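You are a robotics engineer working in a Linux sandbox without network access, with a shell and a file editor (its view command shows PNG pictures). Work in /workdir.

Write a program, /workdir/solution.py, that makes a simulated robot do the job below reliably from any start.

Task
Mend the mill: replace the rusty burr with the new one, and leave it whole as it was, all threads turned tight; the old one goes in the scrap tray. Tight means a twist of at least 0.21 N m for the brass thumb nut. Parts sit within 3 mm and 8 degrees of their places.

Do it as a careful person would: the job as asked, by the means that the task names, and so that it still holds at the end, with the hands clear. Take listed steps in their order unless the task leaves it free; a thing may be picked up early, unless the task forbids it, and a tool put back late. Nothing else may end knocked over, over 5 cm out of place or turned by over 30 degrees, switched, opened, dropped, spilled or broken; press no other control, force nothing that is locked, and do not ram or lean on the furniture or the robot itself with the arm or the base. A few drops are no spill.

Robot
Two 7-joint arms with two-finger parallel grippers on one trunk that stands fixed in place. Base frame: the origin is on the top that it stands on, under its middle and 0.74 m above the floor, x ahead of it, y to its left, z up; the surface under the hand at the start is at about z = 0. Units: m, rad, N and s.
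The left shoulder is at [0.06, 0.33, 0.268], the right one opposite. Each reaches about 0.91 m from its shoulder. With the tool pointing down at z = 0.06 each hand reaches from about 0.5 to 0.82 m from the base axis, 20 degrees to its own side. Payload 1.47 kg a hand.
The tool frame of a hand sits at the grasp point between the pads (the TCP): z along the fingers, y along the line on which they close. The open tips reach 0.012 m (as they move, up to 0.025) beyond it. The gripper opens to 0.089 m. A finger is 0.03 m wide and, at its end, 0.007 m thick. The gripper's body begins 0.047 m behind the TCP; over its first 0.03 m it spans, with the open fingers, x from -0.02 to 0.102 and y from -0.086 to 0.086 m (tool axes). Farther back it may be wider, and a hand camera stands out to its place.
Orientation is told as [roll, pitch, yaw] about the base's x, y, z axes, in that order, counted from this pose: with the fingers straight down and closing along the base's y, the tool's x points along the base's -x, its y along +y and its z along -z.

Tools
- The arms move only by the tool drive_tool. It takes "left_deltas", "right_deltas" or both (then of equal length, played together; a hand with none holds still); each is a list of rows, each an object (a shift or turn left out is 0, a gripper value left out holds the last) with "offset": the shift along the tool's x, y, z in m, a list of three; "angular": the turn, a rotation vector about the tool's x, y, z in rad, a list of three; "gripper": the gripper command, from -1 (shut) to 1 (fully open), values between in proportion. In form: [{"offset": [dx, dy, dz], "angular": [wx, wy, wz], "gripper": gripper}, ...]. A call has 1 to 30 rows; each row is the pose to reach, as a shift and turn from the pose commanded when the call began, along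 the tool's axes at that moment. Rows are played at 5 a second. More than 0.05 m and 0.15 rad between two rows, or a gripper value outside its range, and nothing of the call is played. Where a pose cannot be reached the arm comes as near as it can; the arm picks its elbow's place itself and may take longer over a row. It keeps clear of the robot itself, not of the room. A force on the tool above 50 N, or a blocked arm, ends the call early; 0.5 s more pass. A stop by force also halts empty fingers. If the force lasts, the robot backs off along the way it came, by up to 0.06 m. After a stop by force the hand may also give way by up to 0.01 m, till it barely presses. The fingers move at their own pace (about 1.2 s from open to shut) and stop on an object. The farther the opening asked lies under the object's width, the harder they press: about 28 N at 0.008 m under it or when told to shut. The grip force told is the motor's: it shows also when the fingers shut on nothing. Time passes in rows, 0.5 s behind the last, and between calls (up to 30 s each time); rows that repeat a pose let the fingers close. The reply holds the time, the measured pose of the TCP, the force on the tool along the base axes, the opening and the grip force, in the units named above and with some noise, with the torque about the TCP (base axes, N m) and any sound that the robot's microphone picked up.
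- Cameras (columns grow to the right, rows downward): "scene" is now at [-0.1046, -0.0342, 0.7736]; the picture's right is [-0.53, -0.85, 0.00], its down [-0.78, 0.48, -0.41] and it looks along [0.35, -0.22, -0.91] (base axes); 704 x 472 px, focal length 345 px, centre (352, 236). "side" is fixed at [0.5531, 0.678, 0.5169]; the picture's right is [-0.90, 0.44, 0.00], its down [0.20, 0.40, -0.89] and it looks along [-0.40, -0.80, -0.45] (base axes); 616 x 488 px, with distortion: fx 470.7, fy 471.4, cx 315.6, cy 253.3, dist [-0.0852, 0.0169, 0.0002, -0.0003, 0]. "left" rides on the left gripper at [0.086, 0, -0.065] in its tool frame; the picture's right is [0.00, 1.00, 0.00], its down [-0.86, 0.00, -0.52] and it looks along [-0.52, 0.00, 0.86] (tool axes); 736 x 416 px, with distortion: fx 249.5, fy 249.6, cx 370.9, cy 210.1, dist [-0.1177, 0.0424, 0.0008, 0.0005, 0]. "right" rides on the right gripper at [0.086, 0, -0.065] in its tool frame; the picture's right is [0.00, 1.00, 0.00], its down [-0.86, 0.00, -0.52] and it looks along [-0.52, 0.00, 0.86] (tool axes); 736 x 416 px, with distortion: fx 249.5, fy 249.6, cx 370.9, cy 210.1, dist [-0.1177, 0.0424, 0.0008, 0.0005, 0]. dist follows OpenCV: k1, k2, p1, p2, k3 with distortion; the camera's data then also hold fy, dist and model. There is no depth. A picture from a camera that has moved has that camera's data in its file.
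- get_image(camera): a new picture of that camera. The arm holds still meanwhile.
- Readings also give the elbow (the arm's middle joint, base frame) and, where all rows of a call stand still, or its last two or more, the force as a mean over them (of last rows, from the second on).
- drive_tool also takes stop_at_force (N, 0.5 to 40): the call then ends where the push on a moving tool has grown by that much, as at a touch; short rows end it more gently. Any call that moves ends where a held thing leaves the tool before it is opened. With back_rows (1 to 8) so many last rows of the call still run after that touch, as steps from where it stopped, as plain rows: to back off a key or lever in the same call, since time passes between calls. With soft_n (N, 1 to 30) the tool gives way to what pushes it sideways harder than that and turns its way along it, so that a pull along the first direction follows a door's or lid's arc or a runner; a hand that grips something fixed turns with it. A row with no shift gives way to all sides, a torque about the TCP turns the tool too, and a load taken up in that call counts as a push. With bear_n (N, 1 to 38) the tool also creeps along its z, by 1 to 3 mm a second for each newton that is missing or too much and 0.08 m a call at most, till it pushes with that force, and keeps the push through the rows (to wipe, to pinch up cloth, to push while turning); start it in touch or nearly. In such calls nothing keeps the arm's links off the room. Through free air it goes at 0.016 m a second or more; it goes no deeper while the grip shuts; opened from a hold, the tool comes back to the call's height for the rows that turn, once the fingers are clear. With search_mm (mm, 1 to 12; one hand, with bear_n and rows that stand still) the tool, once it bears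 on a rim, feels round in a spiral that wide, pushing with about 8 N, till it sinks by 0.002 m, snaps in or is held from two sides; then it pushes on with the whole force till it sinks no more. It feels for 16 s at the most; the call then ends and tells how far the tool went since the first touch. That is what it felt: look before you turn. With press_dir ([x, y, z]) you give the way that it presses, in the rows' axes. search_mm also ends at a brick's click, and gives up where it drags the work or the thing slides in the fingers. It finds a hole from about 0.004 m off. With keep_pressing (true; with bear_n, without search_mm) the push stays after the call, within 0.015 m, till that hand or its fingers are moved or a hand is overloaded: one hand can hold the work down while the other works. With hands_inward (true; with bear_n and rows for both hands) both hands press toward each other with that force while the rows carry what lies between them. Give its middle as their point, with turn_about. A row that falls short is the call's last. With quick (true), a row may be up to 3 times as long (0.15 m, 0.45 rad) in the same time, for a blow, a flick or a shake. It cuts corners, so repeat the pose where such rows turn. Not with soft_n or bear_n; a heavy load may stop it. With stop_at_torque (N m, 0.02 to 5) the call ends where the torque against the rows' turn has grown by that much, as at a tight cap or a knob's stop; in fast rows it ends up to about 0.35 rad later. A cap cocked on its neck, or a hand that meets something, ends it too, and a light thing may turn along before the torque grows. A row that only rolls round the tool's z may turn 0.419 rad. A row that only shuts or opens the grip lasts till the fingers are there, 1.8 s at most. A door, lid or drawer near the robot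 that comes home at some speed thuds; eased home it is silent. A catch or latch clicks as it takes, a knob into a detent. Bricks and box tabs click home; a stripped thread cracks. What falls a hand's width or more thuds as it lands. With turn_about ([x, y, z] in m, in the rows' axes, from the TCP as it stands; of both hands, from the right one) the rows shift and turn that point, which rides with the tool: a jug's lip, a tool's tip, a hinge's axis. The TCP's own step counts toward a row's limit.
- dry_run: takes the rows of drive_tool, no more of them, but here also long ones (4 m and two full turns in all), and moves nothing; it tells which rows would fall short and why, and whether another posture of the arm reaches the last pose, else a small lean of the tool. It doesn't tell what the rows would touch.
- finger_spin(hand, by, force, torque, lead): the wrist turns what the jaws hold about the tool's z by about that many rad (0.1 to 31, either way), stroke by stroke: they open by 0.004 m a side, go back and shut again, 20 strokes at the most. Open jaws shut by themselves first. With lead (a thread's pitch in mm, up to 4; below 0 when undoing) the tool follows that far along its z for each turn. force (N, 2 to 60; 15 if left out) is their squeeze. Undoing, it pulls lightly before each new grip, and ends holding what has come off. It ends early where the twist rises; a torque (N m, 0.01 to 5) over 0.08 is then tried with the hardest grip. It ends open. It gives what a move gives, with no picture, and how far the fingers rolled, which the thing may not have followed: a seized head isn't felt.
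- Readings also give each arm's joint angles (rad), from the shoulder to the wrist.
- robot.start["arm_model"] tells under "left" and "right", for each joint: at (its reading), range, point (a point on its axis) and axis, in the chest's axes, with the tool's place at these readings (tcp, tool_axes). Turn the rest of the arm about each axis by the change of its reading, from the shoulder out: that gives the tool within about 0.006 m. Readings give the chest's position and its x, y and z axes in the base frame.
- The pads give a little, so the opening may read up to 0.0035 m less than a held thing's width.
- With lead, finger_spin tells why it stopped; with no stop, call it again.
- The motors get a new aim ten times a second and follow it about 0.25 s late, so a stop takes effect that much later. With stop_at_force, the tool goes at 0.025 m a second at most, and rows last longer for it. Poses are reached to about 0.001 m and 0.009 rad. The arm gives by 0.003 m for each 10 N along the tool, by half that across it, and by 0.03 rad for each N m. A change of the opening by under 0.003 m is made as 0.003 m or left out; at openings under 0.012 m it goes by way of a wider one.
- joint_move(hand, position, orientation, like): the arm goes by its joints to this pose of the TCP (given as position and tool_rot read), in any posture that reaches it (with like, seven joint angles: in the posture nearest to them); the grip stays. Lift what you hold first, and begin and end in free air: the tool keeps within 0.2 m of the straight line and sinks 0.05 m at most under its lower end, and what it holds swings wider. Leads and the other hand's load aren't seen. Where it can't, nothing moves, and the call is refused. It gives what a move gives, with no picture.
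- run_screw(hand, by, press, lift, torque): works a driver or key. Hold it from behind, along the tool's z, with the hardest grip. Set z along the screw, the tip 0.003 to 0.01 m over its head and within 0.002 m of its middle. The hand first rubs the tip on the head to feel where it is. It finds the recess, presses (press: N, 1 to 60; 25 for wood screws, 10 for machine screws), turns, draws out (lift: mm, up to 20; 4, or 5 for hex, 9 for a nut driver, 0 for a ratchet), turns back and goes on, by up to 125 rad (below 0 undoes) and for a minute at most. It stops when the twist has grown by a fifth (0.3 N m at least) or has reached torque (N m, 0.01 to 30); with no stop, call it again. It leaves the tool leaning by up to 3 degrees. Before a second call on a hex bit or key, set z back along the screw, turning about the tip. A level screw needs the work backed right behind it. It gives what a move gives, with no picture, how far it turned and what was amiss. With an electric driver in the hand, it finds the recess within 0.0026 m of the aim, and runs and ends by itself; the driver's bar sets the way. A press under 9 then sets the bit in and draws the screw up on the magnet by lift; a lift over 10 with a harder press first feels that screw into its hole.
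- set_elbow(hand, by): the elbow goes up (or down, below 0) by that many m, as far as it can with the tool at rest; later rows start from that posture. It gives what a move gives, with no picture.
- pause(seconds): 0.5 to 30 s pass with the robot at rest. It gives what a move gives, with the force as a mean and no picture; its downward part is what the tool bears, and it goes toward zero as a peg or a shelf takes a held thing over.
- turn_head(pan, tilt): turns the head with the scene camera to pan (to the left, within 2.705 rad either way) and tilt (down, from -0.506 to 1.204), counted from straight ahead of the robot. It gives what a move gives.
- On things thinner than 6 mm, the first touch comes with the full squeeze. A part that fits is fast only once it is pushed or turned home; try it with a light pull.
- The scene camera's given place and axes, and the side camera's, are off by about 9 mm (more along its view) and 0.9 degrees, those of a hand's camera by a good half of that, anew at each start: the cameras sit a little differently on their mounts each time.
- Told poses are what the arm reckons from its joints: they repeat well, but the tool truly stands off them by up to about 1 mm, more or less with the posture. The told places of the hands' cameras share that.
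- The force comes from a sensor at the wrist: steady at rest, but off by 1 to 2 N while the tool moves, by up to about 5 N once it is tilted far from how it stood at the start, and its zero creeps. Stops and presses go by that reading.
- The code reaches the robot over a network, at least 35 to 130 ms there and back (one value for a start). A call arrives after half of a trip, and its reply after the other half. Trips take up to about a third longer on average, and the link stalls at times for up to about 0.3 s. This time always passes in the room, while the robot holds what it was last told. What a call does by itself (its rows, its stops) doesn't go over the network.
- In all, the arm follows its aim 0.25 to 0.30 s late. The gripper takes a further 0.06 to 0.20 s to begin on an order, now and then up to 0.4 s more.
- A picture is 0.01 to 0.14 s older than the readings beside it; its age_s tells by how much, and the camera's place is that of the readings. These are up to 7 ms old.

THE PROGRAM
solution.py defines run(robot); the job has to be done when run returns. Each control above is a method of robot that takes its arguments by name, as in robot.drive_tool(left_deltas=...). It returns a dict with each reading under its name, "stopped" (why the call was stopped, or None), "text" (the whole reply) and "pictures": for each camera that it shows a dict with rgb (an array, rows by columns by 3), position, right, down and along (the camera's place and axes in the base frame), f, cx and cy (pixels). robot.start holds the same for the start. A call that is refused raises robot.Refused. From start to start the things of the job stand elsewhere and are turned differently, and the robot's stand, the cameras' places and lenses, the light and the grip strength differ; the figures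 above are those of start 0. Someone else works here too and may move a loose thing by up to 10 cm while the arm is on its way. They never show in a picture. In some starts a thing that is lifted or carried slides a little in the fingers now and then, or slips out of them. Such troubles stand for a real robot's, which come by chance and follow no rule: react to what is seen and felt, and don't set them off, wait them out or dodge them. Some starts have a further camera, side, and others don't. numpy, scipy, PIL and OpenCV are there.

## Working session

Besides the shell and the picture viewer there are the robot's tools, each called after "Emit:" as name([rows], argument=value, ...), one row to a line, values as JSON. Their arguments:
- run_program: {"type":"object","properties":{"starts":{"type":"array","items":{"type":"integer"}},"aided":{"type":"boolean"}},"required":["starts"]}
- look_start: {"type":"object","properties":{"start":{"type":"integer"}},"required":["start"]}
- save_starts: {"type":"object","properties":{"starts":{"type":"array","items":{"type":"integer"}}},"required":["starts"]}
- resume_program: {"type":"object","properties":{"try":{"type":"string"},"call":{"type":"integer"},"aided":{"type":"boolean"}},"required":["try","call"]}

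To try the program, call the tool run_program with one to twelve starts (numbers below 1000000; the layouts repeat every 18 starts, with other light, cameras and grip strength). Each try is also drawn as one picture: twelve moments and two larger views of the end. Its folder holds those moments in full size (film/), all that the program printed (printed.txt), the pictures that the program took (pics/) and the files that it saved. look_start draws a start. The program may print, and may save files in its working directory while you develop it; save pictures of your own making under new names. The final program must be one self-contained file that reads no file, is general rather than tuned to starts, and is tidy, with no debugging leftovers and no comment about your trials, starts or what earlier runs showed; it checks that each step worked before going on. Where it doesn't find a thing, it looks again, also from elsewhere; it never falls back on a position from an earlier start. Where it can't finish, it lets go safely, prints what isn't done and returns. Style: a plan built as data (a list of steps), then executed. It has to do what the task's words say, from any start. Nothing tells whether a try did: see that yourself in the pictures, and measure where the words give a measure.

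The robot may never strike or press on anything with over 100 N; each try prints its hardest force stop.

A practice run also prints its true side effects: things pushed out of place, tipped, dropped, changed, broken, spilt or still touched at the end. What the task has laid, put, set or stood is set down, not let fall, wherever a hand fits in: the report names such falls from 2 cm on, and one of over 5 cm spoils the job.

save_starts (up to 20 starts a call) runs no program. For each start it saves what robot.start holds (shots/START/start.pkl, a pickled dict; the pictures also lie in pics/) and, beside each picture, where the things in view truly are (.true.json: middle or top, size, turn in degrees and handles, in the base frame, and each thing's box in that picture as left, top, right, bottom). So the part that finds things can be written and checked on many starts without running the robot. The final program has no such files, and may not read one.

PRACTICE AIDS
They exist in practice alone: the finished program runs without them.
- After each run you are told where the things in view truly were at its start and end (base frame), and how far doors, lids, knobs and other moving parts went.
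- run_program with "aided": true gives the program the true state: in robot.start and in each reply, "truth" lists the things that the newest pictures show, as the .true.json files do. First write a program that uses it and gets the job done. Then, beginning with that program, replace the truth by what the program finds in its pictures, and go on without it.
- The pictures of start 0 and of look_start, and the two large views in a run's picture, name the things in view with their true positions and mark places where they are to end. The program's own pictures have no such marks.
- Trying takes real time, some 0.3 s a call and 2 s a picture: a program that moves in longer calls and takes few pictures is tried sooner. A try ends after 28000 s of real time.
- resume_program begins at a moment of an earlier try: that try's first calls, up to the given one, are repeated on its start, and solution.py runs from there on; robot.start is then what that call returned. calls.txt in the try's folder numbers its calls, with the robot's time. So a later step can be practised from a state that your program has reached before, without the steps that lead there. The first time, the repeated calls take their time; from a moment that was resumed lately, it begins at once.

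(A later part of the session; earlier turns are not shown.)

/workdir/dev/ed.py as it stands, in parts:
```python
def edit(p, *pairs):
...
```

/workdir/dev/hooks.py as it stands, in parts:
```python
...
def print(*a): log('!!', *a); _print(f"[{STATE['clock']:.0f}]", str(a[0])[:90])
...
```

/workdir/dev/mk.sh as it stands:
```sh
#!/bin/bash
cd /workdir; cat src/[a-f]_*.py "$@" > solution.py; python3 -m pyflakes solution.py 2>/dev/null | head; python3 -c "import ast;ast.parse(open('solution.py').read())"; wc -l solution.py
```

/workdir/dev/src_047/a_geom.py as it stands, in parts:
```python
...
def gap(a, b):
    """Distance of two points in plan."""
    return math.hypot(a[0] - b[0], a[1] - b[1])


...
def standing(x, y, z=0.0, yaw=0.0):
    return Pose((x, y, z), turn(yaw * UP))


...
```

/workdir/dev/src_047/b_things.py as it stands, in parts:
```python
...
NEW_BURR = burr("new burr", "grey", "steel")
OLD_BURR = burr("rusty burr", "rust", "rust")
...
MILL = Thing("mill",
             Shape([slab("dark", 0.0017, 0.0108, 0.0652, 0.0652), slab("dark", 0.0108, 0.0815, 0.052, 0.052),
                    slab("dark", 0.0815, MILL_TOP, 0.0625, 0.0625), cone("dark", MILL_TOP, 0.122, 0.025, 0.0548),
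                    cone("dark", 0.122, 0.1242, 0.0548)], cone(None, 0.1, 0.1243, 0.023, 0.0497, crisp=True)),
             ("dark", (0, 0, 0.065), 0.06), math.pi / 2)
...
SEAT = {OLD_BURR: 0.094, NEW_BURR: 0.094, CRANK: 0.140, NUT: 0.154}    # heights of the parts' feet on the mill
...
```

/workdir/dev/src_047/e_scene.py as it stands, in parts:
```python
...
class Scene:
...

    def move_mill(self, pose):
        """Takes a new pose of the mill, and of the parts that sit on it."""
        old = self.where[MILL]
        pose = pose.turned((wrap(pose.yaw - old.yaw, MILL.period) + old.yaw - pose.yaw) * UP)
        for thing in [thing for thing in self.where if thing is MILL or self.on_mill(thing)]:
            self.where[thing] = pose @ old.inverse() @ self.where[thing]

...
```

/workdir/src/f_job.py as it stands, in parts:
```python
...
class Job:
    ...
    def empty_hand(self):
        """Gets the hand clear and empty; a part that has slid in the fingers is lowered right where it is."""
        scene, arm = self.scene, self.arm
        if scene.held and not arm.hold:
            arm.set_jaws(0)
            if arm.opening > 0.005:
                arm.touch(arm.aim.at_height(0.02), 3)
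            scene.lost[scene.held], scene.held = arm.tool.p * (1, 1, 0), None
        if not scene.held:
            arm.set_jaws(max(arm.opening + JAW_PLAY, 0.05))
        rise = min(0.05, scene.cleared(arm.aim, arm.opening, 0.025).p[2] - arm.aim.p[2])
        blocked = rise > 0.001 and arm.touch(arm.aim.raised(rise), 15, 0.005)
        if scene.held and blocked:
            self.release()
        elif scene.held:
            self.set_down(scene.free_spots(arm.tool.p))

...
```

```bash
cd /workdir && dev/mk.sh; cmp solution.py dev/final_048.py; for s in 340 344; do grep -v 'pic ' runs/049_start$s/log.txt | grep -E '!!|==|recogn' | cut -c1-150; done
```

```text
1675 solution.py
[0] == park_left_arm
[5] == survey
[38]     recognise scrap tray (292,-440,0) y90 t0 err(1.6,-0.2,-0.5,0.1,0.0) credit 0.64 0.6s
[38]     recognise new burr (463,-192,21) y-19 t101 err(126.5,117.0,-13.6,-26.1,101.4) credit 0.13 5.2s
[38]     recognise new burr (425,45,21) y-151 t101 err(68.3,378.6,-13.7,22.3,101.4) credit 0.26 4.4s
[38]     recognise new burr (331,-336,-2) y4 t1 err(1.5,0.0,-2.5,-2.8,0.8) credit 0.53 4.7s
[38] == lay_aside thumb nut
[176] !! setback: the part slipped in the fingers
[188]     recognise thumb nut (714,-395,19) y-10 t179 err(0.6,0.2,1.3,0.0,-0.8) credit 0.67 1.7s
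[201]     recognise thumb nut (714,-395,17) y-12 t179 err(1.1,-0.4,-0.4,0.0,-1.2) credit 0.63 2.4s
[201] == lay_aside crank
[233] == scrap rusty burr
[263] == seat_burr new burr
[295] == seat_crank
[331] == start_nut
[447] == tighten
[567] !! The thumb nut bears 0.34 N m.
[568] == inspect
[570] == withdraw
[572] !! The mill is mended.
[0] == park_left_arm
[6] == survey
[38]     recognise scrap tray (340,-493,0) y90 t0 err(-0.2,-2.5,-0.5,-0.5,0.0) credit 0.69 0.5s
[38]     recognise new burr (249,-295,0) y53 t0 err(-0.0,-1.1,-0.3,-0.4,0.2) credit 0.67 5.0s
[38] == lay_aside thumb nut
[186] == lay_aside crank
[219] == scrap rusty burr
[248] == seat_burr new burr
[281] == seat_crank
[314] == start_nut
[338] !! setback: the part slipped in the fingers
[350]     recognise thumb nut (331,-205,10) y13 t52 err(0.6,-0.6,1.0,0.0,-0.3) credit 0.69 2.1s
[362]     recognise thumb nut (331,-205,10) y20 t52 err(0.5,-0.4,0.9,0.0,-0.4) credit 0.68 3.1s
[396] !! setback: the part slipped in the fingers
[409]     recognise thumb nut (291,-135,19) y-8 t178 err(0.7,-0.7,1.2,0.0,-1.5) credit 0.63 1.7s
[421]     recognise thumb nut (290,-134,18) y-3 t179 err(0.3,-0.3,0.3,0.0,-0.7) credit 0.67 2.2s
[568] == tighten
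[676] !! The thumb nut bears 0.36 N m.
[677] == inspect
[679] == withdraw
[681] !! The mill is mended.
```

```bash
cd /workdir && ls runs/048_start340/pics | head -4; grep get_image runs/048_start340/calls.txt | awk '{printf "%s:%d ", $1, $2}'; python3 - <<'E'
import cv2, glob, numpy as np
fs = sorted(glob.glob('/workdir/runs/048_start340/pics/*right.png')); print(len(fs))
def sheet(fs, out):
    ims = []
    for f in fs:
        im = cv2.resize(cv2.imread(f), (276, 156), interpolation=cv2.INTER_AREA); cv2.putText(im, f.split('/')[-1][:3], (3, 12), 0, 0.45, (0, 0, 255)); ims.append(im)
    while len(ims) % 7: ims.append(ims[0] * 0)
    cv2.imwrite(out, np.vstack([np.hstack(ims[i:i + 7]) for i in range(0, len(ims), 7)]))
sheet(fs[10:59], '/workdir/v/a.png'); sheet(fs[59:108], '/workdir/v/b.png')
E
```

```text
000_left.json
000_left.png
000_right.json
000_right.png
7:14 10:16 13:20 16:28 18:32 20:36 24:63 26:67 74:168 80:178 84:182 86:187 90:193 96:203 100:209 102:213 111:227 114:230 117:233 120:265 123:268 126:272 129:286 132:290 135:293 138:309 141:312 144:316 147:350 150:354 153:357 156:366 159:370 162:373 167:394 170:397 173:403 176:436 179:440 182:443 185:459 188:463 191:466 196:487 199:491 203:499 206:501 209:506 212:539 215:543 218:546 221:562 224:566 227:569 231:585 233:590 238:602 239:602 245:610 249:615 251:619 256:630 262:643 266:648 268:653 277:665 280:668 283:672 286:683 289:686 292:690 303:726 306:730 309:733 312:744 315:748 318:751 322:765 324:770 328:776 334:788 339:797 341:801 345:807 351:818 357:831 359:836 363:842 370:857 374:862 376:866 381:876 388:890 393:899 395:904 404:917 407:920 410:924 413:931 416:933 419:936 423:947 425:951 429:958 436:975 442:988 444:992 449:1001 461:1027 463:1031 518:1142 519:1142 113
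```

View /workdir/v/a.png

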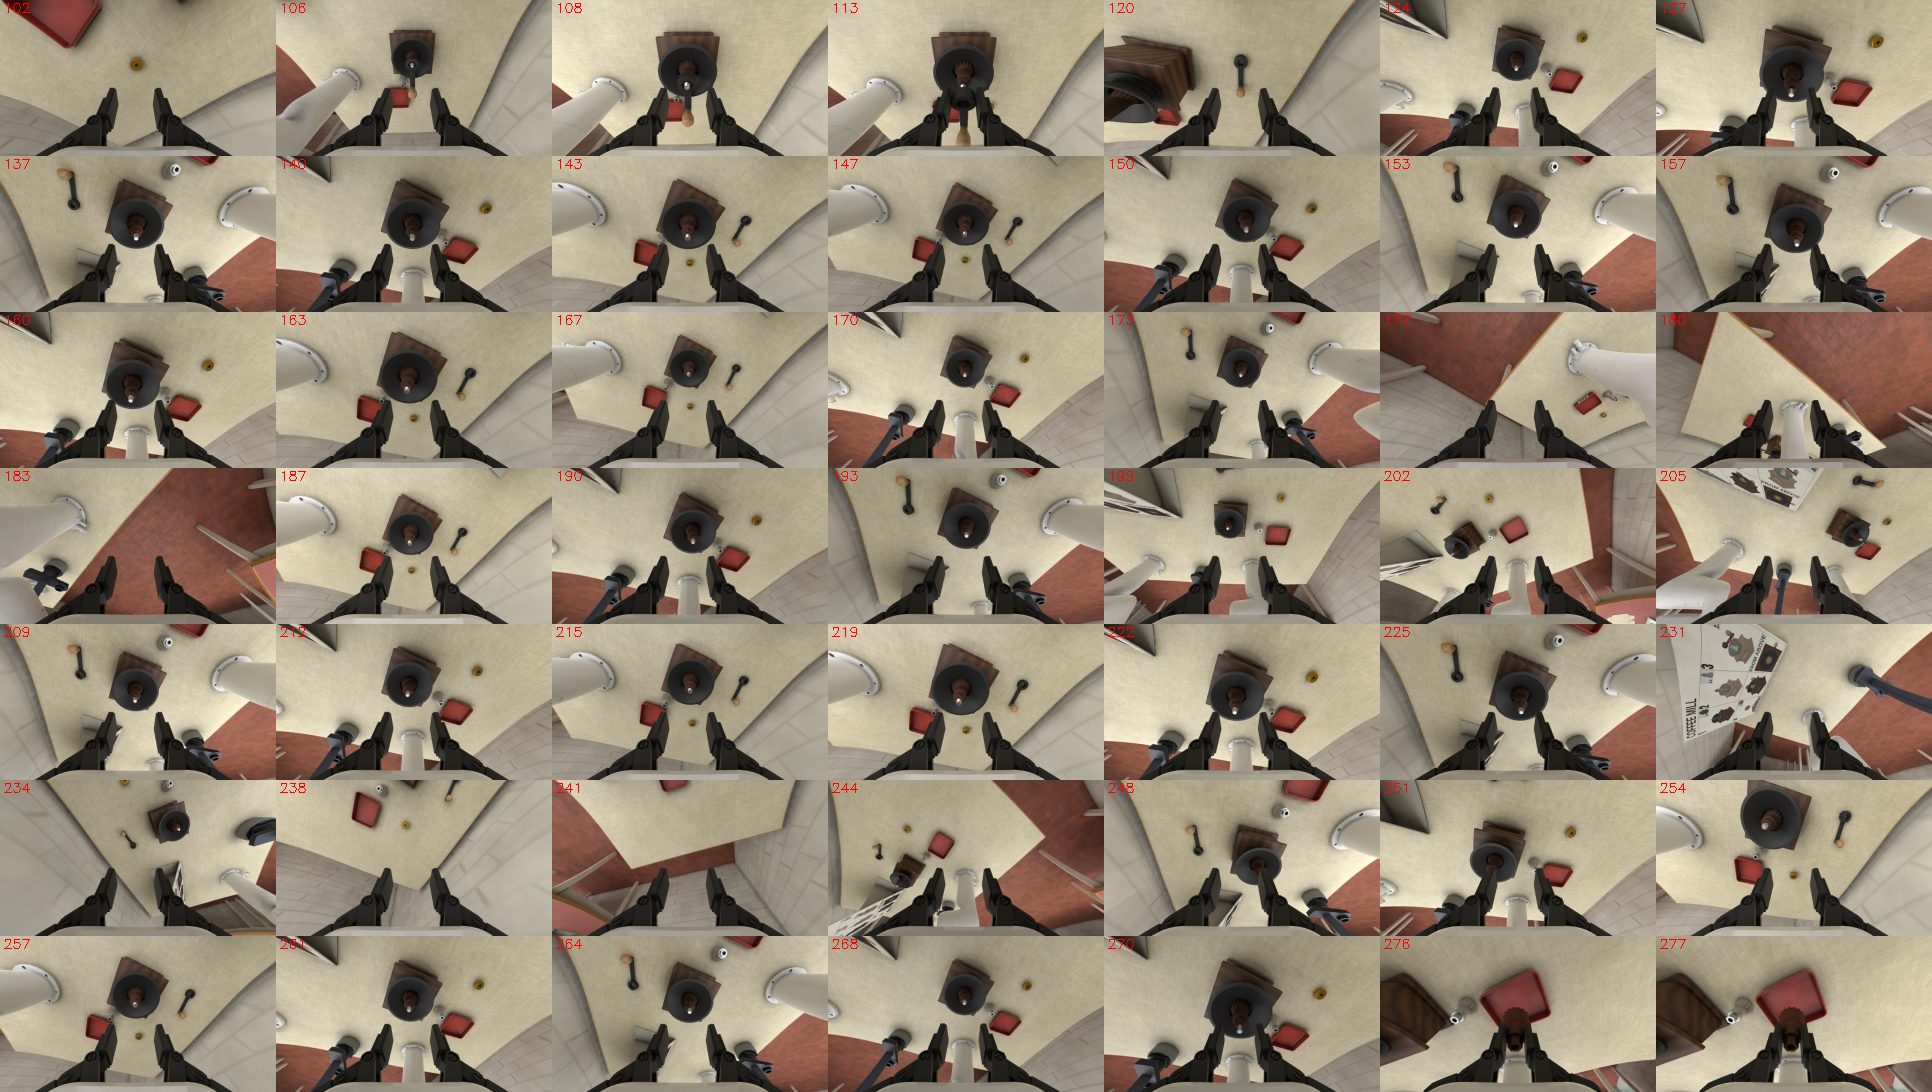

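View /workdir/v/b.png

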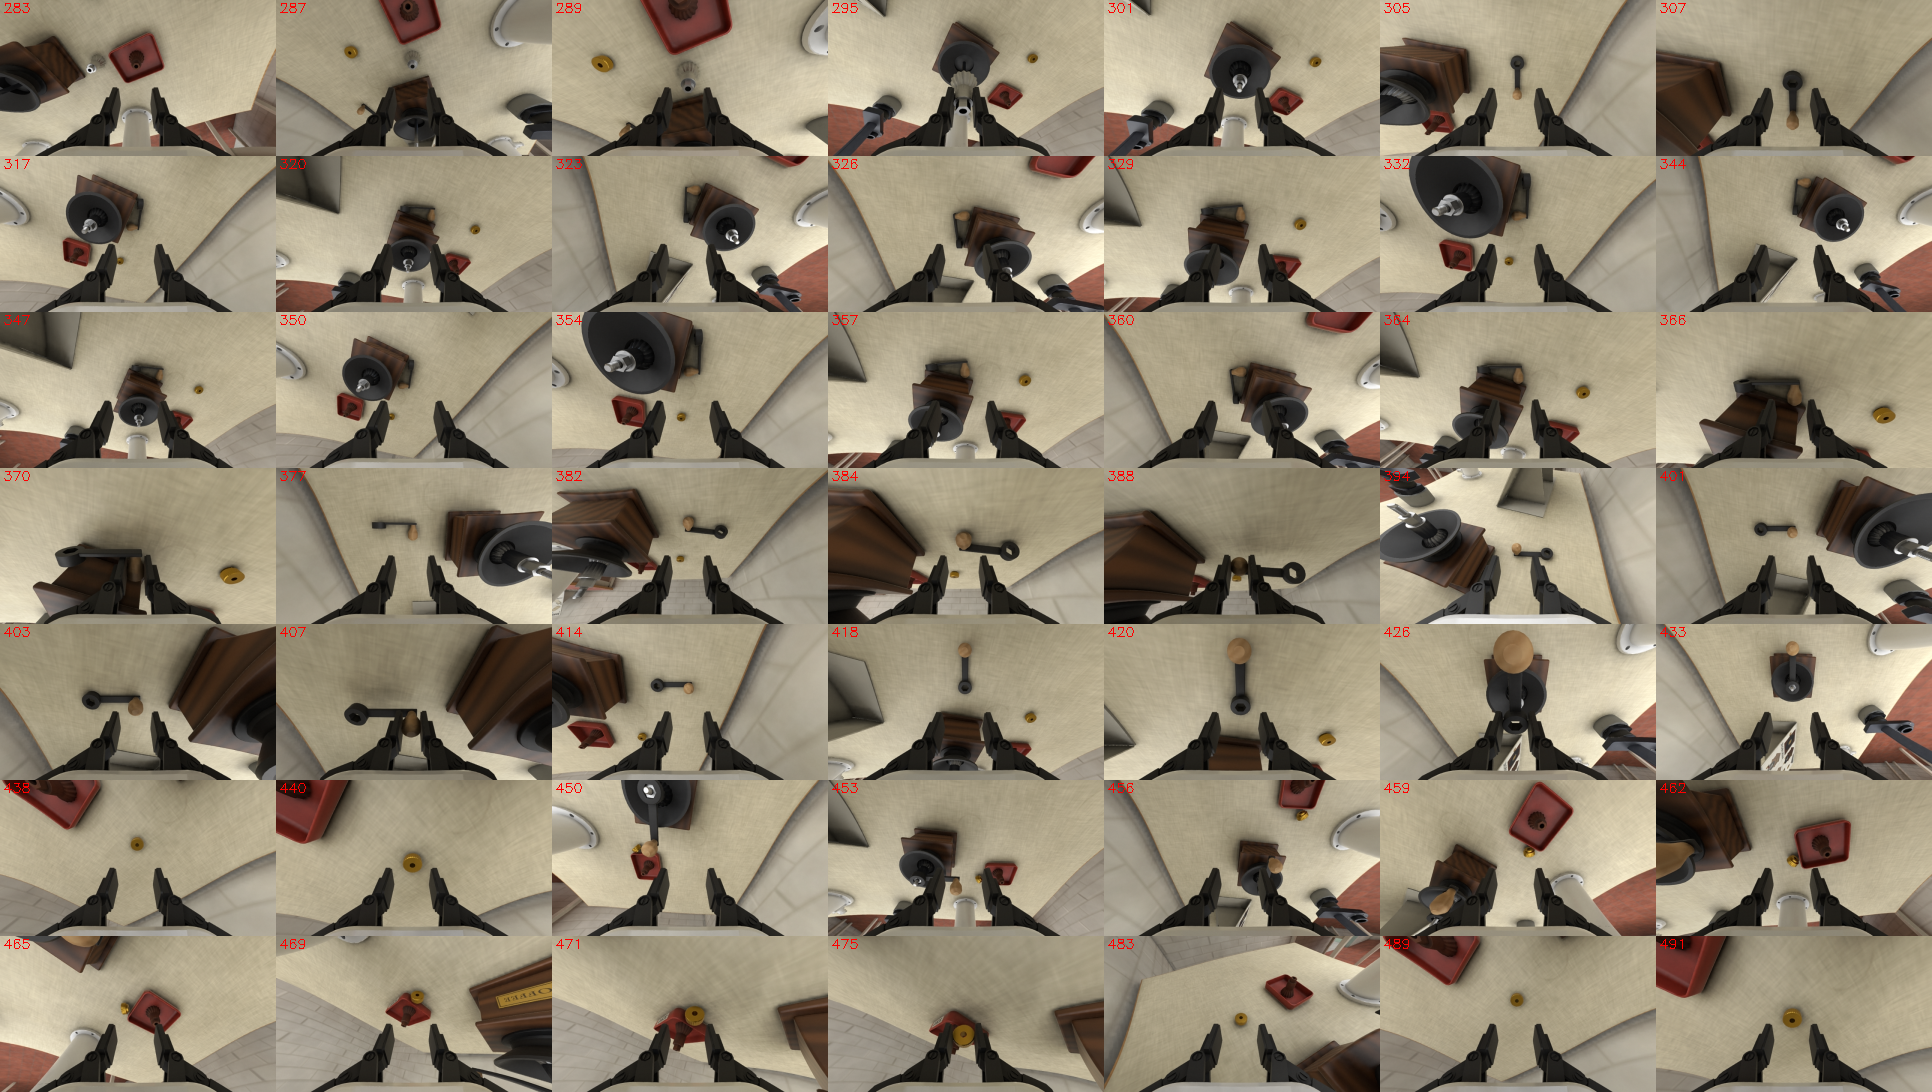

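```bash
cd /workdir && dev/mk.sh dev/hooks.py
```

```text
1728 solution.py
```

Emit:
run_program(starts=[348,349,350,351,352,353,354,355,356,357,358,359], aided=true)

```text
start 348: the program ran to its end; ended at 734 s after 394 calls; force stops 0; side effects: none; picture: runs/050_start348/film.png
truly, at the start (base frame, m): coffee mill middle [0.32, -0.196, 0.083], turned -103.0 degrees; new burr middle [0.4, -0.402, 0.029], turned -144.0 degrees; mill crank middle [0.311, -0.234, 0.161], turned -103.0 degrees; brass thumb nut middle [0.32, -0.196, 0.162], turned -103.0 degrees; rusty burr middle [0.32, -0.196, 0.123], turned -103.0 degrees; scrap top [0.263, -0.446, 0.004], turned 125.0 degrees; leaflet middle [0.598, 0.012, 0.133], turned -85.0 degrees
truly, at the end (base frame, m): coffee mill middle [0.32, -0.196, 0.083], turned -102.0 degrees; new burr middle [0.32, -0.196, 0.123], turned -102.0 degrees; mill crank middle [0.311, -0.234, 0.161], turned -104.0 degrees; brass thumb nut middle [0.32, -0.196, 0.162], turned -35.0 degrees; rusty burr middle [0.264, -0.448, 0.033], turned -167.0 degrees; scrap top [0.263, -0.446, 0.004], turned 125.0 degrees; leaflet middle [0.598, 0.012, 0.133], turned -85.0 degrees
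[283] setback: the crank is not where it was
[366] setback: the part slipped in the fingers
[412] setback: the part slipped in the fingers
[457] setback: the part slipped in the fingers
[502] setback: the part slipped in the fingers
[728] The thumb nut bears 0.38 N m.
[734] The mill is mended.
t=734 pics=76 cpu=81 mem=295

start 349: the program ran to its end; ended at 475 s after 236 calls; force stops 0; side effects: none; picture: runs/050_start349/film.png
truly, at the start (base frame, m): coffee mill middle [0.309, -0.104, 0.083], turned -75.0 degrees; new burr middle [0.368, -0.341, 0.029], turned 75.0 degrees; mill crank middle [0.318, -0.141, 0.161], turned -75.0 degrees; brass thumb nut middle [0.309, -0.104, 0.162], turned -75.0 degrees; rusty burr middle [0.309, -0.104, 0.123], turned -75.0 degrees; scrap top [0.34, -0.49, 0.004], turned -90.0 degrees; scrap tray middle [0.34, -0.49, 0.013], turned -90.0 degrees; leaflet middle [0.588, 0.157, 0.133], turned -104.0 degrees
truly, at the end (base frame, m): coffee mill middle [0.307, -0.103, 0.083], turned -74.0 degrees; new burr middle [0.307, -0.103, 0.123], turned 106.0 degrees; mill crank middle [0.316, -0.14, 0.161], turned -76.0 degrees; brass thumb nut middle [0.307, -0.103, 0.162], turned -131.0 degrees; rusty burr middle [0.341, -0.49, 0.033], turned -137.0 degrees; scrap top [0.34, -0.49, 0.004], turned -90.0 degrees
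[470] The thumb nut bears 0.37 N m.
[475] The mill is mended.
t=475 pics=34 cpu=30 mem=299

start 350: the program ran to its end; ended at 533 s after 248 calls; force stops 0; side effects: none; picture: runs/050_start350/film.png
truly, at the start (base frame, m): coffee mill middle [0.118, -0.13, 0.083], turned -100.0 degrees; new burr middle [0.25, -0.256, 0.029], turned 115.0 degrees; mill crank middle [0.111, -0.168, 0.161], turned -100.0 degrees; brass thumb nut middle [0.118, -0.13, 0.162], turned -100.0 degrees; rusty burr middle [0.118, -0.13, 0.123], turned -100.0 degrees; scrap top [0.24, -0.39, 0.004], turned -90.0 degrees; scrap tray middle [0.24, -0.39, 0.013], turned -90.0 degrees
truly, at the end (base frame, m): coffee mill middle [0.117, -0.13, 0.083], turned -100.0 degrees; new burr middle [0.117, -0.129, 0.123], turned -159.0 degrees; mill crank middle [0.11, -0.167, 0.161], turned -101.0 degrees; brass thumb nut middle [0.117, -0.13, 0.162], turned -9.0 degrees; rusty burr middle [0.241, -0.392, 0.033], turned 180.0 degrees; scrap top [0.24, -0.39, 0.004], turned -90.0 degrees
[338] setback: the thumb nut is not where it was
[527] The thumb nut bears 0.32 N m.
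[533] The mill is mended.
t=533 pics=39 cpu=36 mem=301

start 351: the program ran to its end; ended at 500 s after 249 calls; force stops 0; side effects: none; picture: runs/050_start351/film.png
truly, at the start (base frame, m): coffee mill middle [0.219, -0.236, 0.083], turned -60.0 degrees; new burr middle [0.184, -0.436, 0.029], turned 61.0 degrees; mill crank middle [0.238, -0.27, 0.161], turned -60.0 degrees; brass thumb nut middle [0.219, -0.236, 0.162], turned -60.0 degrees; rusty burr middle [0.219, -0.236, 0.123], turned -60.0 degrees; scrap top [0.33, -0.442, 0.004], turned 84.0 degrees; leaflet middle [0.487, 0.098, 0.133], turned -78.0 degrees; scrap tray middle [0.33, -0.442, 0.013], turned 84.0 degrees
truly, at the end (base frame, m): coffee mill middle [0.219, -0.237, 0.083], turned -61.0 degrees; new burr middle [0.219, -0.237, 0.123], turned 180.0 degrees; mill crank middle [0.239, -0.27, 0.161], turned -59.0 degrees; brass thumb nut middle [0.219, -0.237, 0.162], turned -60.0 degrees; rusty burr middle [0.331, -0.442, 0.033], turned -112.0 degrees; scrap top [0.33, -0.442, 0.004], turned 84.0 degrees; leaflet middle [0.487, 0.098, 0.133], turned -78.0 degrees
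[494] The thumb nut bears 0.34 N m.
[500] The mill is mended.
t=500 pics=38 cpu=30 mem=290

start 352: the program ran to its end; ended at 478 s after 242 calls; force stops 0; side effects: none; picture: runs/050_start352/film.png
truly, at the start (base frame, m): coffee mill middle [0.22, -0.151, 0.083], turned -85.0 degrees; new burr middle [0.297, -0.397, 0.029], turned -163.0 degrees; mill crank middle [0.224, -0.19, 0.161], turned -85.0 degrees; brass thumb nut middle [0.22, -0.151, 0.162], turned -85.0 degrees; rusty burr middle [0.22, -0.151, 0.123], turned -85.0 degrees; scrap top [0.396, -0.268, 0.004], turned 124.0 degrees; leaflet middle [0.618, 0.123, 0.133], turned -110.0 degrees; scrap tray middle [0.396, -0.268, 0.013], turned 124.0 degrees
truly, at the end (base frame, m): coffee mill middle [0.22, -0.149, 0.083], turned -87.0 degrees; new burr middle [0.22, -0.149, 0.123], turned -87.0 degrees; mill crank middle [0.221, -0.187, 0.161], turned -89.0 degrees; brass thumb nut middle [0.22, -0.149, 0.162], turned -153.0 degrees; rusty burr middle [0.396, -0.27, 0.033], turned -124.0 degrees; scrap top [0.396, -0.268, 0.004], turned 124.0 degrees; scrap tray middle [0.396, -0.268, 0.013], turned 124.0 degrees
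[472] The thumb nut bears 0.33 N m.
[478] The mill is mended.
t=478 pics=34 cpu=30 mem=303

start 353: the program ran to its end; ended at 521 s after 262 calls; force stops 0; side effects: none; picture: runs/050_start353/film.png
truly, at the start (base frame, m): coffee mill middle [0.217, 0.079, 0.083], turned -68.0 degrees; new burr middle [0.141, -0.188, 0.029], turned -163.0 degrees; mill crank middle [0.232, 0.043, 0.161], turned -68.0 degrees; brass thumb nut middle [0.217, 0.079, 0.162], turned -68.0 degrees; rusty burr middle [0.217, 0.079, 0.123], turned -68.0 degrees; scrap top [0.352, -0.096, 0.004], turned 99.0 degrees; scrap tray middle [0.352, -0.096, 0.013], turned 99.0 degrees; leaflet middle [0.565, 0.382, 0.133], turned -104.0 degrees
truly, at the end (base frame, m): coffee mill middle [0.217, 0.079, 0.083], turned -68.0 degrees; new burr middle [0.217, 0.08, 0.123], turned -128.0 degrees; mill crank middle [0.231, 0.044, 0.161], turned -70.0 degrees; brass thumb nut middle [0.217, 0.079, 0.162], turned -120.0 degrees; rusty burr middle [0.352, -0.094, 0.033], turned -96.0 degrees; scrap top [0.352, -0.096, 0.004], turned 99.0 degrees; scrap tray middle [0.352, -0.096, 0.013], turned 99.0 degrees
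[516] The thumb nut bears 0.33 N m.
[521] The mill is mended.
t=521 pics=38 cpu=32 mem=303

start 354: the program ran to its end; ended at 926 s after 428 calls; force stops 0; side effects: none; picture: runs/050_start354/film.png
truly, at the start (base frame, m): coffee mill middle [0.251, 0.067, 0.083], turned -48.0 degrees; new burr middle [0.387, 0.093, 0.029], turned -99.0 degrees; mill crank middle [0.277, 0.038, 0.161], turned -48.0 degrees; brass thumb nut middle [0.251, 0.067, 0.162], turned -48.0 degrees; rusty burr middle [0.251, 0.067, 0.123], turned -48.0 degrees; scrap top [0.34, -0.14, 0.004], turned -90.0 degrees; scrap tray middle [0.34, -0.14, 0.013], turned -90.0 degrees; leaflet middle [0.493, 0.463, 0.133], turned -97.0 degrees
truly, at the end (base frame, m): coffee mill middle [0.251, 0.067, 0.083], turned -48.0 degrees; new burr middle [0.251, 0.068, 0.123], turned -48.0 degrees; mill crank middle [0.275, 0.038, 0.161], turned -50.0 degrees; brass thumb nut middle [0.251, 0.067, 0.162], turned -93.0 degrees; rusty burr middle [0.341, -0.141, 0.033], turned -78.0 degrees; scrap top [0.34, -0.14, 0.004], turned -90.0 degrees; leaflet middle [0.493, 0.463, 0.133], turned -97.0 degrees; scrap tray middle [0.34, -0.14, 0.013], turned -90.0 degrees
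[180] setback: the part slipped in the fingers
[247] setback: the part slipped in the fingers
[920] The thumb nut bears 0.31 N m.
[926] The mill is mended.
t=926 pics=87 cpu=276 mem=326

start 355: the program ran to its end; ended at 495 s after 254 calls; force stops 0; side effects: none; picture: runs/050_start355/film.png
truly, at the start (base frame, m): coffee mill middle [0.214, -0.029, 0.083], turned -98.0 degrees; new burr middle [0.171, -0.249, 0.029], turned -81.0 degrees; mill crank middle [0.208, -0.067, 0.161], turned -98.0 degrees; brass thumb nut middle [0.214, -0.029, 0.162], turned -98.0 degrees; rusty burr middle [0.214, -0.029, 0.123], turned -98.0 degrees; scrap top [0.24, -0.49, 0.004], turned -90.0 degrees; scrap tray middle [0.24, -0.49, 0.013], turned -90.0 degrees; leaflet middle [0.479, 0.213, 0.133], turned -90.0 degrees
truly, at the end (base frame, m): coffee mill middle [0.214, -0.029, 0.083], turned -98.0 degrees; new burr middle [0.214, -0.029, 0.123], turned -38.0 degrees; mill crank middle [0.21, -0.067, 0.161], turned -96.0 degrees; brass thumb nut middle [0.214, -0.029, 0.162], turned -150.0 degrees; rusty burr middle [0.241, -0.489, 0.033], turned 161.0 degrees; scrap top [0.24, -0.49, 0.004], turned -90.0 degrees
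[490] The thumb nut bears 0.36 N m.
[495] The mill is mended.
t=495 pics=38 cpu=31 mem=305

start 356: the program ran to its end; ended at 529 s after 258 calls; force stops 0; side effects: none; picture: runs/050_start356/film.png
truly, at the start (base frame, m): coffee mill middle [0.213, -0.078, 0.083], turned -72.0 degrees; new burr middle [0.086, -0.193, 0.029], turned 90.0 degrees; mill crank middle [0.225, -0.115, 0.161], turned -72.0 degrees; brass thumb nut middle [0.213, -0.078, 0.162], turned -72.0 degrees; rusty burr middle [0.213, -0.078, 0.123], turned -72.0 degrees; scrap top [0.262, -0.276, 0.004], turned 92.0 degrees; leaflet middle [0.487, 0.189, 0.133], turned -102.0 degrees; scrap tray middle [0.262, -0.276, 0.013], turned 92.0 degrees
truly, at the end (base frame, m): coffee mill middle [0.213, -0.078, 0.083], turned -72.0 degrees; new burr middle [0.214, -0.078, 0.123], turned -12.0 degrees; mill crank middle [0.226, -0.114, 0.161], turned -71.0 degrees; brass thumb nut middle [0.213, -0.078, 0.162], turned -140.0 degrees; rusty burr middle [0.265, -0.277, 0.033], turned -120.0 degrees; scrap top [0.262, -0.276, 0.004], turned 92.0 degrees; scrap tray middle [0.262, -0.276, 0.013], turned 92.0 degrees
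[523] The thumb nut bears 0.34 N m.
[529] The mill is mended.
t=529 pics=38 cpu=33 mem=301

start 357: the program ran to its end; ended at 474 s after 231 calls; force stops 0; side effects: none; picture: runs/050_start357/film.png
truly, at the start (base frame, m): coffee mill middle [0.229, 0.06, 0.083], turned -105.0 degrees; new burr middle [0.394, 0.186, 0.029], turned -110.0 degrees; mill crank middle [0.219, 0.023, 0.161], turned -105.0 degrees; brass thumb nut middle [0.229, 0.06, 0.162], turned -105.0 degrees; rusty burr middle [0.229, 0.06, 0.123], turned -105.0 degrees; scrap top [0.29, -0.19, 0.004], turned -90.0 degrees; scrap tray middle [0.29, -0.19, 0.013], turned -90.0 degrees; leaflet middle [0.46, 0.543, 0.133], turned -107.0 degrees
truly, at the end (base frame, m): coffee mill middle [0.23, 0.059, 0.083], turned -106.0 degrees; new burr middle [0.23, 0.059, 0.123], turned -106.0 degrees; mill crank middle [0.218, 0.022, 0.161], turned -108.0 degrees; brass thumb nut middle [0.23, 0.059, 0.162], turned -130.0 degrees; rusty burr middle [0.291, -0.191, 0.033], turned -126.0 degrees; scrap top [0.29, -0.19, 0.004], turned -90.0 degrees; leaflet middle [0.46, 0.543, 0.133], turned -107.0 degrees
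[468] The thumb nut bears 0.36 N m.
[474] The mill is mended.
t=474 pics=34 cpu=29 mem=304

start 358: the program ran to its end; ended at 509 s after 259 calls; force stops 0; side effects: none; picture: runs/050_start358/film.png
truly, at the start (base frame, m): coffee mill middle [0.375, -0.208, 0.083], turned -93.0 degrees; new burr middle [0.329, -0.336, 0.029], turned -113.0 degrees; mill crank middle [0.373, -0.246, 0.161], turned -93.0 degrees; brass thumb nut middle [0.375, -0.208, 0.162], turned -93.0 degrees; rusty burr middle [0.375, -0.208, 0.123], turned -93.0 degrees; scrap top [0.29, -0.44, 0.004], turned -90.0 degrees; scrap tray middle [0.29, -0.44, 0.013], turned -90.0 degrees; leaflet middle [0.477, 0.242, 0.133], turned -95.0 degrees
truly, at the end (base frame, m): coffee mill middle [0.374, -0.206, 0.083], turned -91.0 degrees; new burr middle [0.374, -0.206, 0.123], turned 29.0 degrees; mill crank middle [0.372, -0.244, 0.161], turned -93.0 degrees; brass thumb nut middle [0.374, -0.206, 0.162], turned -9.0 degrees; rusty burr middle [0.292, -0.441, 0.033], turned -132.0 degrees; scrap top [0.29, -0.44, 0.004], turned -90.0 degrees; scrap tray middle [0.29, -0.44, 0.013], turned -90.0 degrees
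[327] setback: the thumb nut is not where it was
[503] The thumb nut bears 0.40 N m.
[509] The mill is mended.
t=509 pics=39 cpu=45 mem=303

start 359: the program ran to its end; ended at 472 s after 230 calls; force stops 0; side effects: none; picture: runs/050_start359/film.png
truly, at the start (base frame, m): coffee mill middle [0.22, 0.079, 0.083], turned -45.0 degrees; new burr middle [0.413, 0.054, 0.029], turned -11.0 degrees; mill crank middle [0.248, 0.052, 0.161], turned -45.0 degrees; brass thumb nut middle [0.22, 0.079, 0.162], turned -45.0 degrees; rusty burr middle [0.22, 0.079, 0.123], turned -45.0 degrees; scrap top [0.34, -0.14, 0.004], turned -90.0 degrees; scrap tray middle [0.34, -0.14, 0.013], turned -90.0 degrees
truly, at the end (base frame, m): coffee mill middle [0.22, 0.079, 0.083], turned -45.0 degrees; new burr middle [0.22, 0.079, 0.123], turned 16.0 degrees; mill crank middle [0.249, 0.053, 0.161], turned -43.0 degrees; brass thumb nut middle [0.22, 0.079, 0.162], turned -46.0 degrees; rusty burr middle [0.341, -0.14, 0.033], turned -79.0 degrees; scrap top [0.34, -0.14, 0.004], turned -90.0 degrees; leaflet middle [0.507, 0.467, 0.133], turned -107.0 degrees; scrap tray middle [0.34, -0.14, 0.013], turned -90.0 degrees
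[466] The thumb nut bears 0.36 N m.
[472] The mill is mended.
t=472 pics=34 cpu=30 mem=296
```

```bash
cd /workdir && dev/mk.sh; cmp solution.py dev/final_048.py
```

```text
1675 solution.py
```

```bash
cd /workdir && for s in 354 348; do grep -v 'pic ' runs/050_start$s/log.txt | grep -E '!!|==|recogn' | cut -c1-130 | sed -n '5,60p'; done
```

```text
[37] == lay_aside thumb nut
[180] !! setback: the part slipped in the fingers
[192]     recognise thumb nut (375,-27,18) y-7 t180 err(0.9,-0.1,0.8,0.0,-0.5) credit 0.65 1.2s
[204]     recognise thumb nut (375,-27,17) y1 t179 err(0.8,0.2,-0.2,0.0,-1.1) credit 0.69 1.8s
[204] == lay_aside crank
[230] == scrap rusty burr
[247] !! setback: the part slipped in the fingers
[267]     recognise rusty burr (251,67,94) y5 t0 err(0.2,-0.0,-0.3,-1.1,0.2) credit 0.16 14.3s
[267]     recognise rusty burr (251,99,171) y-15 t134 err(0.8,11.2,28.1,-21.0,133.8) credit 0.08 15.5s
[267]     recognise rusty burr (251,67,94) y5 t0 err(0.2,-0.0,-0.4,-0.7,0.3) credit 0.16 16.2s
[306]     recognise rusty burr (251,67,94) y6 t0 err(0.4,-0.4,-0.6,-0.3,0.1) credit 0.17 10.5s
[324]     recognise rusty burr (253,66,102) y34 t10 err(-2.1,-3.2,6.7,28.1,9.6) credit 0.21 14.1s
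[347]     recognise rusty burr (250,77,111) y41 t21 err(0.8,0.5,14.8,-25.1,20.8) credit 0.22 12.0s
[347]     recognise rusty burr (252,67,94) y5 t1 err(0.9,-0.2,-0.3,-1.3,1.2) credit 0.16 12.0s
[347]     recognise rusty burr (296,28,85) y43 t7 err(46.1,-42.4,-9.5,-22.8,7.2) credit 0.12 11.3s
[385]     recognise rusty burr (251,67,94) y6 t0 err(0.4,-0.0,-0.5,0.0,0.2) credit 0.17 11.4s
[405]     recognise rusty burr (253,65,104) y-6 t7 err(1.3,1.7,9.4,-11.7,7.2) credit 0.19 11.8s
[431]     recognise rusty burr (254,64,102) y12 t10 err(-0.6,1.1,6.8,6.0,10.2) credit 0.27 5.8s
[431]     recognise rusty burr (254,64,102) y25 t9 err(-0.6,0.4,7.1,19.3,9.1) credit 0.31 5.7s
[431]     recognise rusty burr (254,64,102) y18 t11 err(-0.8,0.8,7.0,12.2,10.6) credit 0.27 7.5s
[462]     recognise rusty burr (253,67,103) y33 t7 err(-1.3,1.0,7.8,26.9,7.2) credit 0.22 13.0s
[483]     recognise rusty burr (252,65,100) y21 t5 err(-1.2,0.1,5.9,15.2,5.2) credit 0.20 12.9s
[523]     recognise rusty burr (252,67,102) y15 t2 err(2.1,-0.2,7.5,9.2,2.3) credit 0.35 9.3s
[523]     recognise rusty burr (253,67,104) y16 t3 err(0.1,0.2,9.0,9.6,3.2) credit 0.36 7.0s
[523]     recognise rusty burr (300,12,44) y-140 t134 err(29.8,-61.0,-98.3,-26.2,133.6) credit 0.11 1.9s
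[561]     recognise rusty burr (253,67,103) y8 t3 err(0.8,0.1,8.4,2.1,2.7) credit 0.28 15.2s
[584]     recognise rusty burr (253,68,103) y7 t2 err(1.6,0.1,8.0,1.3,1.7) credit 0.24 11.3s
[624] == seat_burr new burr
[655] == seat_crank
[686] == start_nut
[801] == tighten
[920] !! The thumb nut bears 0.31 N m.
[921] == inspect
[923] == withdraw
[926] !! The mill is mended.
[36] == lay_aside thumb nut
[176] == lay_aside crank
[208] == scrap rusty burr
[241] == seat_burr new burr
[270] == seat_crank
[283] !! setback: the crank is not where it was
[294]     recognise crank (307,-602,0) y56 t0 err(-0.0,-0.6,0.2,-0.4,0.4) credit 0.80 7.2s
[347] == start_nut
[366] !! setback: the part slipped in the fingers
[379]     recognise thumb nut (174,-107,18) y-7 t178 err(0.3,0.7,0.6,0.0,-2.0) credit 0.75 2.1s
[391]     recognise thumb nut (174,-107,17) y-2 t179 err(-0.4,0.6,-0.2,0.0,-0.9) credit 0.74 2.8s
[412] !! setback: the part slipped in the fingers
[425]     recognise thumb nut (174,-107,17) y-118 t178 err(0.4,-0.3,-0.9,0.0,-2.4) credit 0.69 2.0s
[436]     recognise thumb nut (173,-107,17) y-124 t179 err(0.4,0.2,-0.4,0.0,-1.3) credit 0.72 2.5s
[457] !! setback: the part slipped in the fingers
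[467]     recognise thumb nut (181,-107,17) y2 t177 err(-0.1,-0.1,-0.9,0.0,-2.5) credit 0.69 2.1s
[478]     recognise thumb nut (181,-107,17) y6 t179 err(-0.2,-0.3,-0.9,0.0,-1.5) credit 0.73 2.4s
[502] !! setback: the part slipped in the fingers
[516]     recognise thumb nut (205,-52,17) y22 t92 err(-0.2,-0.3,1.4,0.0,1.6) credit 0.68 2.1s
[529]     recognise thumb nut (205,-52,16) y21 t90 err(-0.4,0.2,0.6,0.0,0.2) credit 0.72 1.7s
[612] == tighten
[728] !! The thumb nut bears 0.38 N m.
[729] == inspect
[731] == withdraw
[734] !! The mill is mended.
```

```bash
cd /workdir && cat dev/inject.py; cat dev/cases.json | head -c 900; echo; grep -v 'pic ' runs/050_start354/log.txt | awk -F'[][]' '($2>=236 && $2<=256) || ($2>=584 && $2<=612)' | cut -c1-170
```

```text
# ================= injected accidents (development only) =================
import os, json
START = int(os.getcwd().split('start')[-1]); CASES = json.load(open('/workdir/dev/cases.json')); CASE = CASES.get(str(START))
BYN = dict(nut=NUT, crank=CRANK, old=OLD_BURR, new=NEW_BURR); COUNT = {}
def lean_to(job, thing, spot, angle, axis_local, height):
    """tool poses holding the thing turned by angle about a level axis, lowest corner at height over spot"""
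    scene, arm = job.scene, job.arm; out = []
    for tw in np.arange(-7, 8) * 0.37:
        part = plumb(*spot, tw) @ scene.in_hand
        part = standing(*part.p, part.yaw)
        part = part.turned(angle * (part.R @ axis_local))
        part = part.shifted((spot - part.to_world(thing.shape.middle)) * (1, 1, 0))
        part = part.raised(spot[2] + height - part.to_world(thing.shape.corners)[:, 2].min())
        tool = part @ scene.in_hand.inverse()
        tool = tool.raised(max(0, 0.006 - scene.hand(tool, 0.06)[:, 2].min()))
        out.append((strain(tool) + scene.crowding(tool, 0.06, scene.bodies()) + 0.4 * max(0, tool.R[:, 2] @ level(bearing(spot - SHOULDER))), tool))
    return [t for _, t in cheapest(out)]
def drop(job):
    arm = job.arm; arm.set_jaws(0.07); job.robot.pause(seconds=1.0); arm.touch(arm.aim.raised(0.05), 15, 0.01)
def regrasp(job, thing, lean, across_x=False):
    """takes a standing thing with the tool leaning"""
    scene, arm = job.scene, job.arm; pose = scene.where[thing]; grip = thing.grips[1 if across_x else 0]; opts = []
    for line in scene.closings(grip, pose):
        for sg in (1, -1):
            z = turn(sg * lean * line) @ -UP
            tool = Pose(pose.to_world(grip.middle), np.column_stack([np.cross(line, z), line, z])).advanced(grip.bite - tip_reach(grip.width))
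            more, tool = scene.eased(tool, grip, scene.bodies())
            if thing is CRANK and not across_x and z @ pose.R[:, 0] < 0: continue
            opts.append((more + strain(tool) + scene.crowding(tool, 0.05, scene.bodies(thing)), tool))
    tools = [t for _, t in cheapest(opts)]; tool = tools[job.first_in_reach(tools)]
    arm.set_jaws(grip.width + JAW_PLAY); job.go(approach(tool)[0]); arm.touch(approach(tool)[1], 6, 0.005); arm.touch(tool, 6, 0.005); arm.set_jaws(0); job.take(thing); arm.touch(arm.aim.raised(0.03), 12, 0.005)
def accident(job, thing, kind, args):
    scene, arm = job.scene, job.arm; log('** accident', thing.name, kind, args); home = arm.aim
    if kind == 'turned':     # angle, with a leaning regrasp first
        angle, pre = args[:2]; side = len(args) > 2
        if pre or side:
            job.set_down(scene.free_spots(arm.tool.p)); regrasp(job, thing, pre, side)
        axis = scene.in_hand.R.T @ np.array([0, 1.0, 0]); axis = unit(axis * (1, 1, 0))
        opts = []
        for sg in (1, -1):
            ts = lean_to(job, thing, scene.free_spots(arm.tool.p)[0], sg * angle, axis, 0.004); opts += [(t.R[2, 2] + 0.02 * k, t) for k, t in enumerate(ts)]
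        tools = [t for _, t in cheapest(opts)]; tool = tools[job.first_in_reach(tools)]
        job.go(tool.raised(0.03)); arm.touch(tool, 5, 0.005); drop(job); job.straighten(); job.go(plumb(*tool.p[:2], 0.15, 0))
    elif kind == 'at':       # frame, x, y, height of the foot, lean
        frame, x, y, z, lean = args
        spot = (scene.where[dict(mill=MILL, tray=TRAY)[frame]].to_world((x, y, 0)) if frame != 'base' else np.array([x, y, 0]))
        tools = lean_to(job, thing, spot, lean, np.array([0, 1.0, 0]), z); tool = tools[job.first_in_reach(tools)]
        job.go(tool.raised(0.02)); arm.touch(tool, 5, 0.005); drop(job)
        if frame == 'base': job.straighten(); job.go(plumb(*home.p[:2], max(0.25, home.p[2]), 0))
    elif kind == 'here':     # height, lean
        z, lean = args; spot = scene.free_spots(arm.tool.p)[0]
        tools = lean_to(job, thing, spot, lean, np.array([0, 1.0, 0]), z); tool = tools[job.first_in_reach(tools)]
        job.go(tool); drop(job)
    raise Setback('(injected) the part slipped in the fingers')
_pick = Job.pick
def pick(self, thing, goal=None):
    _pick(self, thing, goal)
    COUNT[thing] = COUNT.get(thing, 0) + 1
    for case in CASE or []:
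        if BYN[case[0]] is thing and case[1] == COUNT[thing]: accident(self, thing, case[2], case[3:])
Job.pick = pick
{"254": [["old", 1, "at", "mill", 0.0, 0.0, 0.14, 0.0]], "253": [["old", 1, "at", "mill", 0.02, 0.012, 0.17, 0.0]], "233": [["old", 1, "at", "mill", 0.0, 0.0, 0.14, 0.0]], "236": [["old", 1, "at", "mill", -0.018, 0.012, 0.17, 0.0]]}
[239]   #123 touch/16 p(253.0,67.4,190.1) tw-0.14 ln(-0.00,-0.00) F(-0.2,0.2,-0.2) Tz-0.01 w40.7 q3=0.4 e(7,-29,56) 
[239]     track mill (251,67,0) y-48 t0 err(0.3,-0.0,-0.0,-0.3,0.0) credit 0.64 0.1s
[239]     track rusty burr (251,67,95) y-49 t0 err(0.2,0.4,0.1,-0.6,0.0) credit 0.38 0.1s
[242]   #125 touch/9 p(252.6,66.8,150.3) tw-0.14 ln(-0.00,-0.00) F(0.1,-0.3,0.5) Tz-0.01 w40.7 q3=0.4 e(8,-28,56) 
[243]   #126 set_jaws/1 p(252.2,67.1,150.4) tw-0.14 ln(-0.00,-0.00) F(-1.1,1.1,0.8) Tz0.0 w22.9 q3=0.4 e(8,-28,56) 
[247]   #127 touch/17 p(252.2,67.4,231.7) tw-0.14 ln(-0.00,-0.00) F(-0.1,0.0,-2.2) Tz-0.01 w17.2 q3=0.4 e(6,-30,56) 
[247] !! setback: the part slipped in the fingers
[248]   #128 set_jaws/1 p(252.1,67.4,231.4) tw-0.14 ln(-0.00,-0.00) F(0.1,-0.1,-2.1) Tz-0.01 w17.2 q3=0.4 e(6,-30,56) 
[253]   #129 touch/30 p(252.5,67.6,173.1) tw-0.14 ln(-0.00,-0.00) F(0.3,0.1,-1.9) Tz-0.01 w17.2 q3=0.4 e(8,-29,56) S 22: the force on the tool changed by as much as was a
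[255]   #130 set_jaws/1 p(252.4,67.5,173.3) tw-0.14 ln(-0.00,-0.00) F(0.2,0.1,0.1) Tz-0.01 w49.6 q3=0.4 e(8,-29,56) 
[584]   #250 views_from/13 p(252.7,66.8,232.0) tw1.60 ln(0.00,-0.00) F(-0.3,0.0,0.6) Tz0.0 w49.6 q3=0.4 e(6,-30,56) 
[584]     recognise rusty burr (253,68,103) y7 t2 err(1.6,0.1,8.0,1.3,1.7) credit 0.24 11.3s
[597]   #253 set_jaws/1 p(252.7,66.8,231.9) tw1.60 ln(0.00,-0.00) F(-0.3,0.0,0.5) Tz0.0 w40.3 q3=0.4 e(6,-30,56) 
[601]   #254 go/14 p(251.8,66.5,278.3) tw-0.07 ln(0.00,0.00) F(-0.2,0.1,0.5) Tz-0.02 w40.3 q3=0.5 e(5,-31,56) 
[601]     track mill (251,67,0) y-48 t0 err(0.4,0.0,-0.0,-0.1,0.0) credit 0.75 0.2s
[601]     track rusty burr (252,67,94) y8 t0 err(0.6,0.0,-0.2,1.6,0.0) credit 0.38 0.1s
[605]   #256 touch/18 p(251.4,67.0,190.0) tw-0.07 ln(0.00,0.00) F(0.1,-0.3,0.9) Tz-0.01 w40.3 q3=0.5 e(7,-29,56) 
[605]     track mill (251,67,0) y-48 t0 err(0.2,-0.1,-0.0,-0.3,0.0) credit 0.68 0.2s
[605]     track rusty burr (252,67,94) y5 t0 err(0.6,0.1,-0.0,-1.4,0.0) credit 0.36 0.1s
[608]   #258 touch/9 p(251.5,67.4,149.8) tw-0.07 ln(0.00,0.00) F(-0.1,-0.4,0.7) Tz0.0 w40.3 q3=0.5 e(9,-28,56) 
[610]   #259 set_jaws/1 p(251.5,67.2,150.5) tw-0.07 ln(0.00,0.00) F(0.4,0.2,2.2) Tz0.02 w22.1 q3=0.5 e(9,-28,56) 
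```

```bash
cd /workdir && python3 - <<'E'
import sys, json; sys.path.insert(0,'dev'); from ed import edit
edit('e_scene.py',
("""    def move_mill(self, pose):""",
'''    def let_slip(self, tool):
        """Notes that the held thing has left the hand; a burr that was over the spindle is expected at its foot."""
        thing, mill, self.held = self.held, self.where[MILL], None
        if thing in (OLD_BURR, NEW_BURR) and gap(tool.p, mill.p) < 0.006:
            self.where[thing] = standing(*mill.p[:2], SEAT[thing], (tool @ self.in_hand).yaw)
        else:
            self.lost[thing] = tool.p * (1, 1, 0)

    def move_mill(self, pose):'''))
edit('f_job.py',
("            scene.lost[scene.held], scene.held = arm.tool.p * (1, 1, 0), None\n", "            scene.let_slip(arm.tool)\n"))
json.dump({"354": [["old", 1, "at", "mill", 0.0, 0.0, 0.14, 0.0]],
 "340": [["old", 1, "at", "mill", 0.0, 0.0, 0.12, 0.0], ["new", 1, "at", "mill", 0.0, 0.0, 0.14, 0.0]],
 "335": [["old", 1, "at", "mill", 0.004, 0.003, 0.17, 0.0]],
 "334": [["new", 1, "at", "mill", 0.004, -0.003, 0.17, 0.0]],
 "326": [["old", 1, "at", "mill", 0.0, 0.0, 0.15, 0.0], ["new", 1, "at", "mill", -0.003, 0.004, 0.175, 0.0]],
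 "331": [["old", 1, "at", "mill", -0.004, -0.002, 0.18, 0.0]]}, open('dev/cases.json','w'))
E
awk 'length>120' src/*.py; dev/mk.sh dev/hooks.py dev/inject.py
```

```text
1799 solution.py
```

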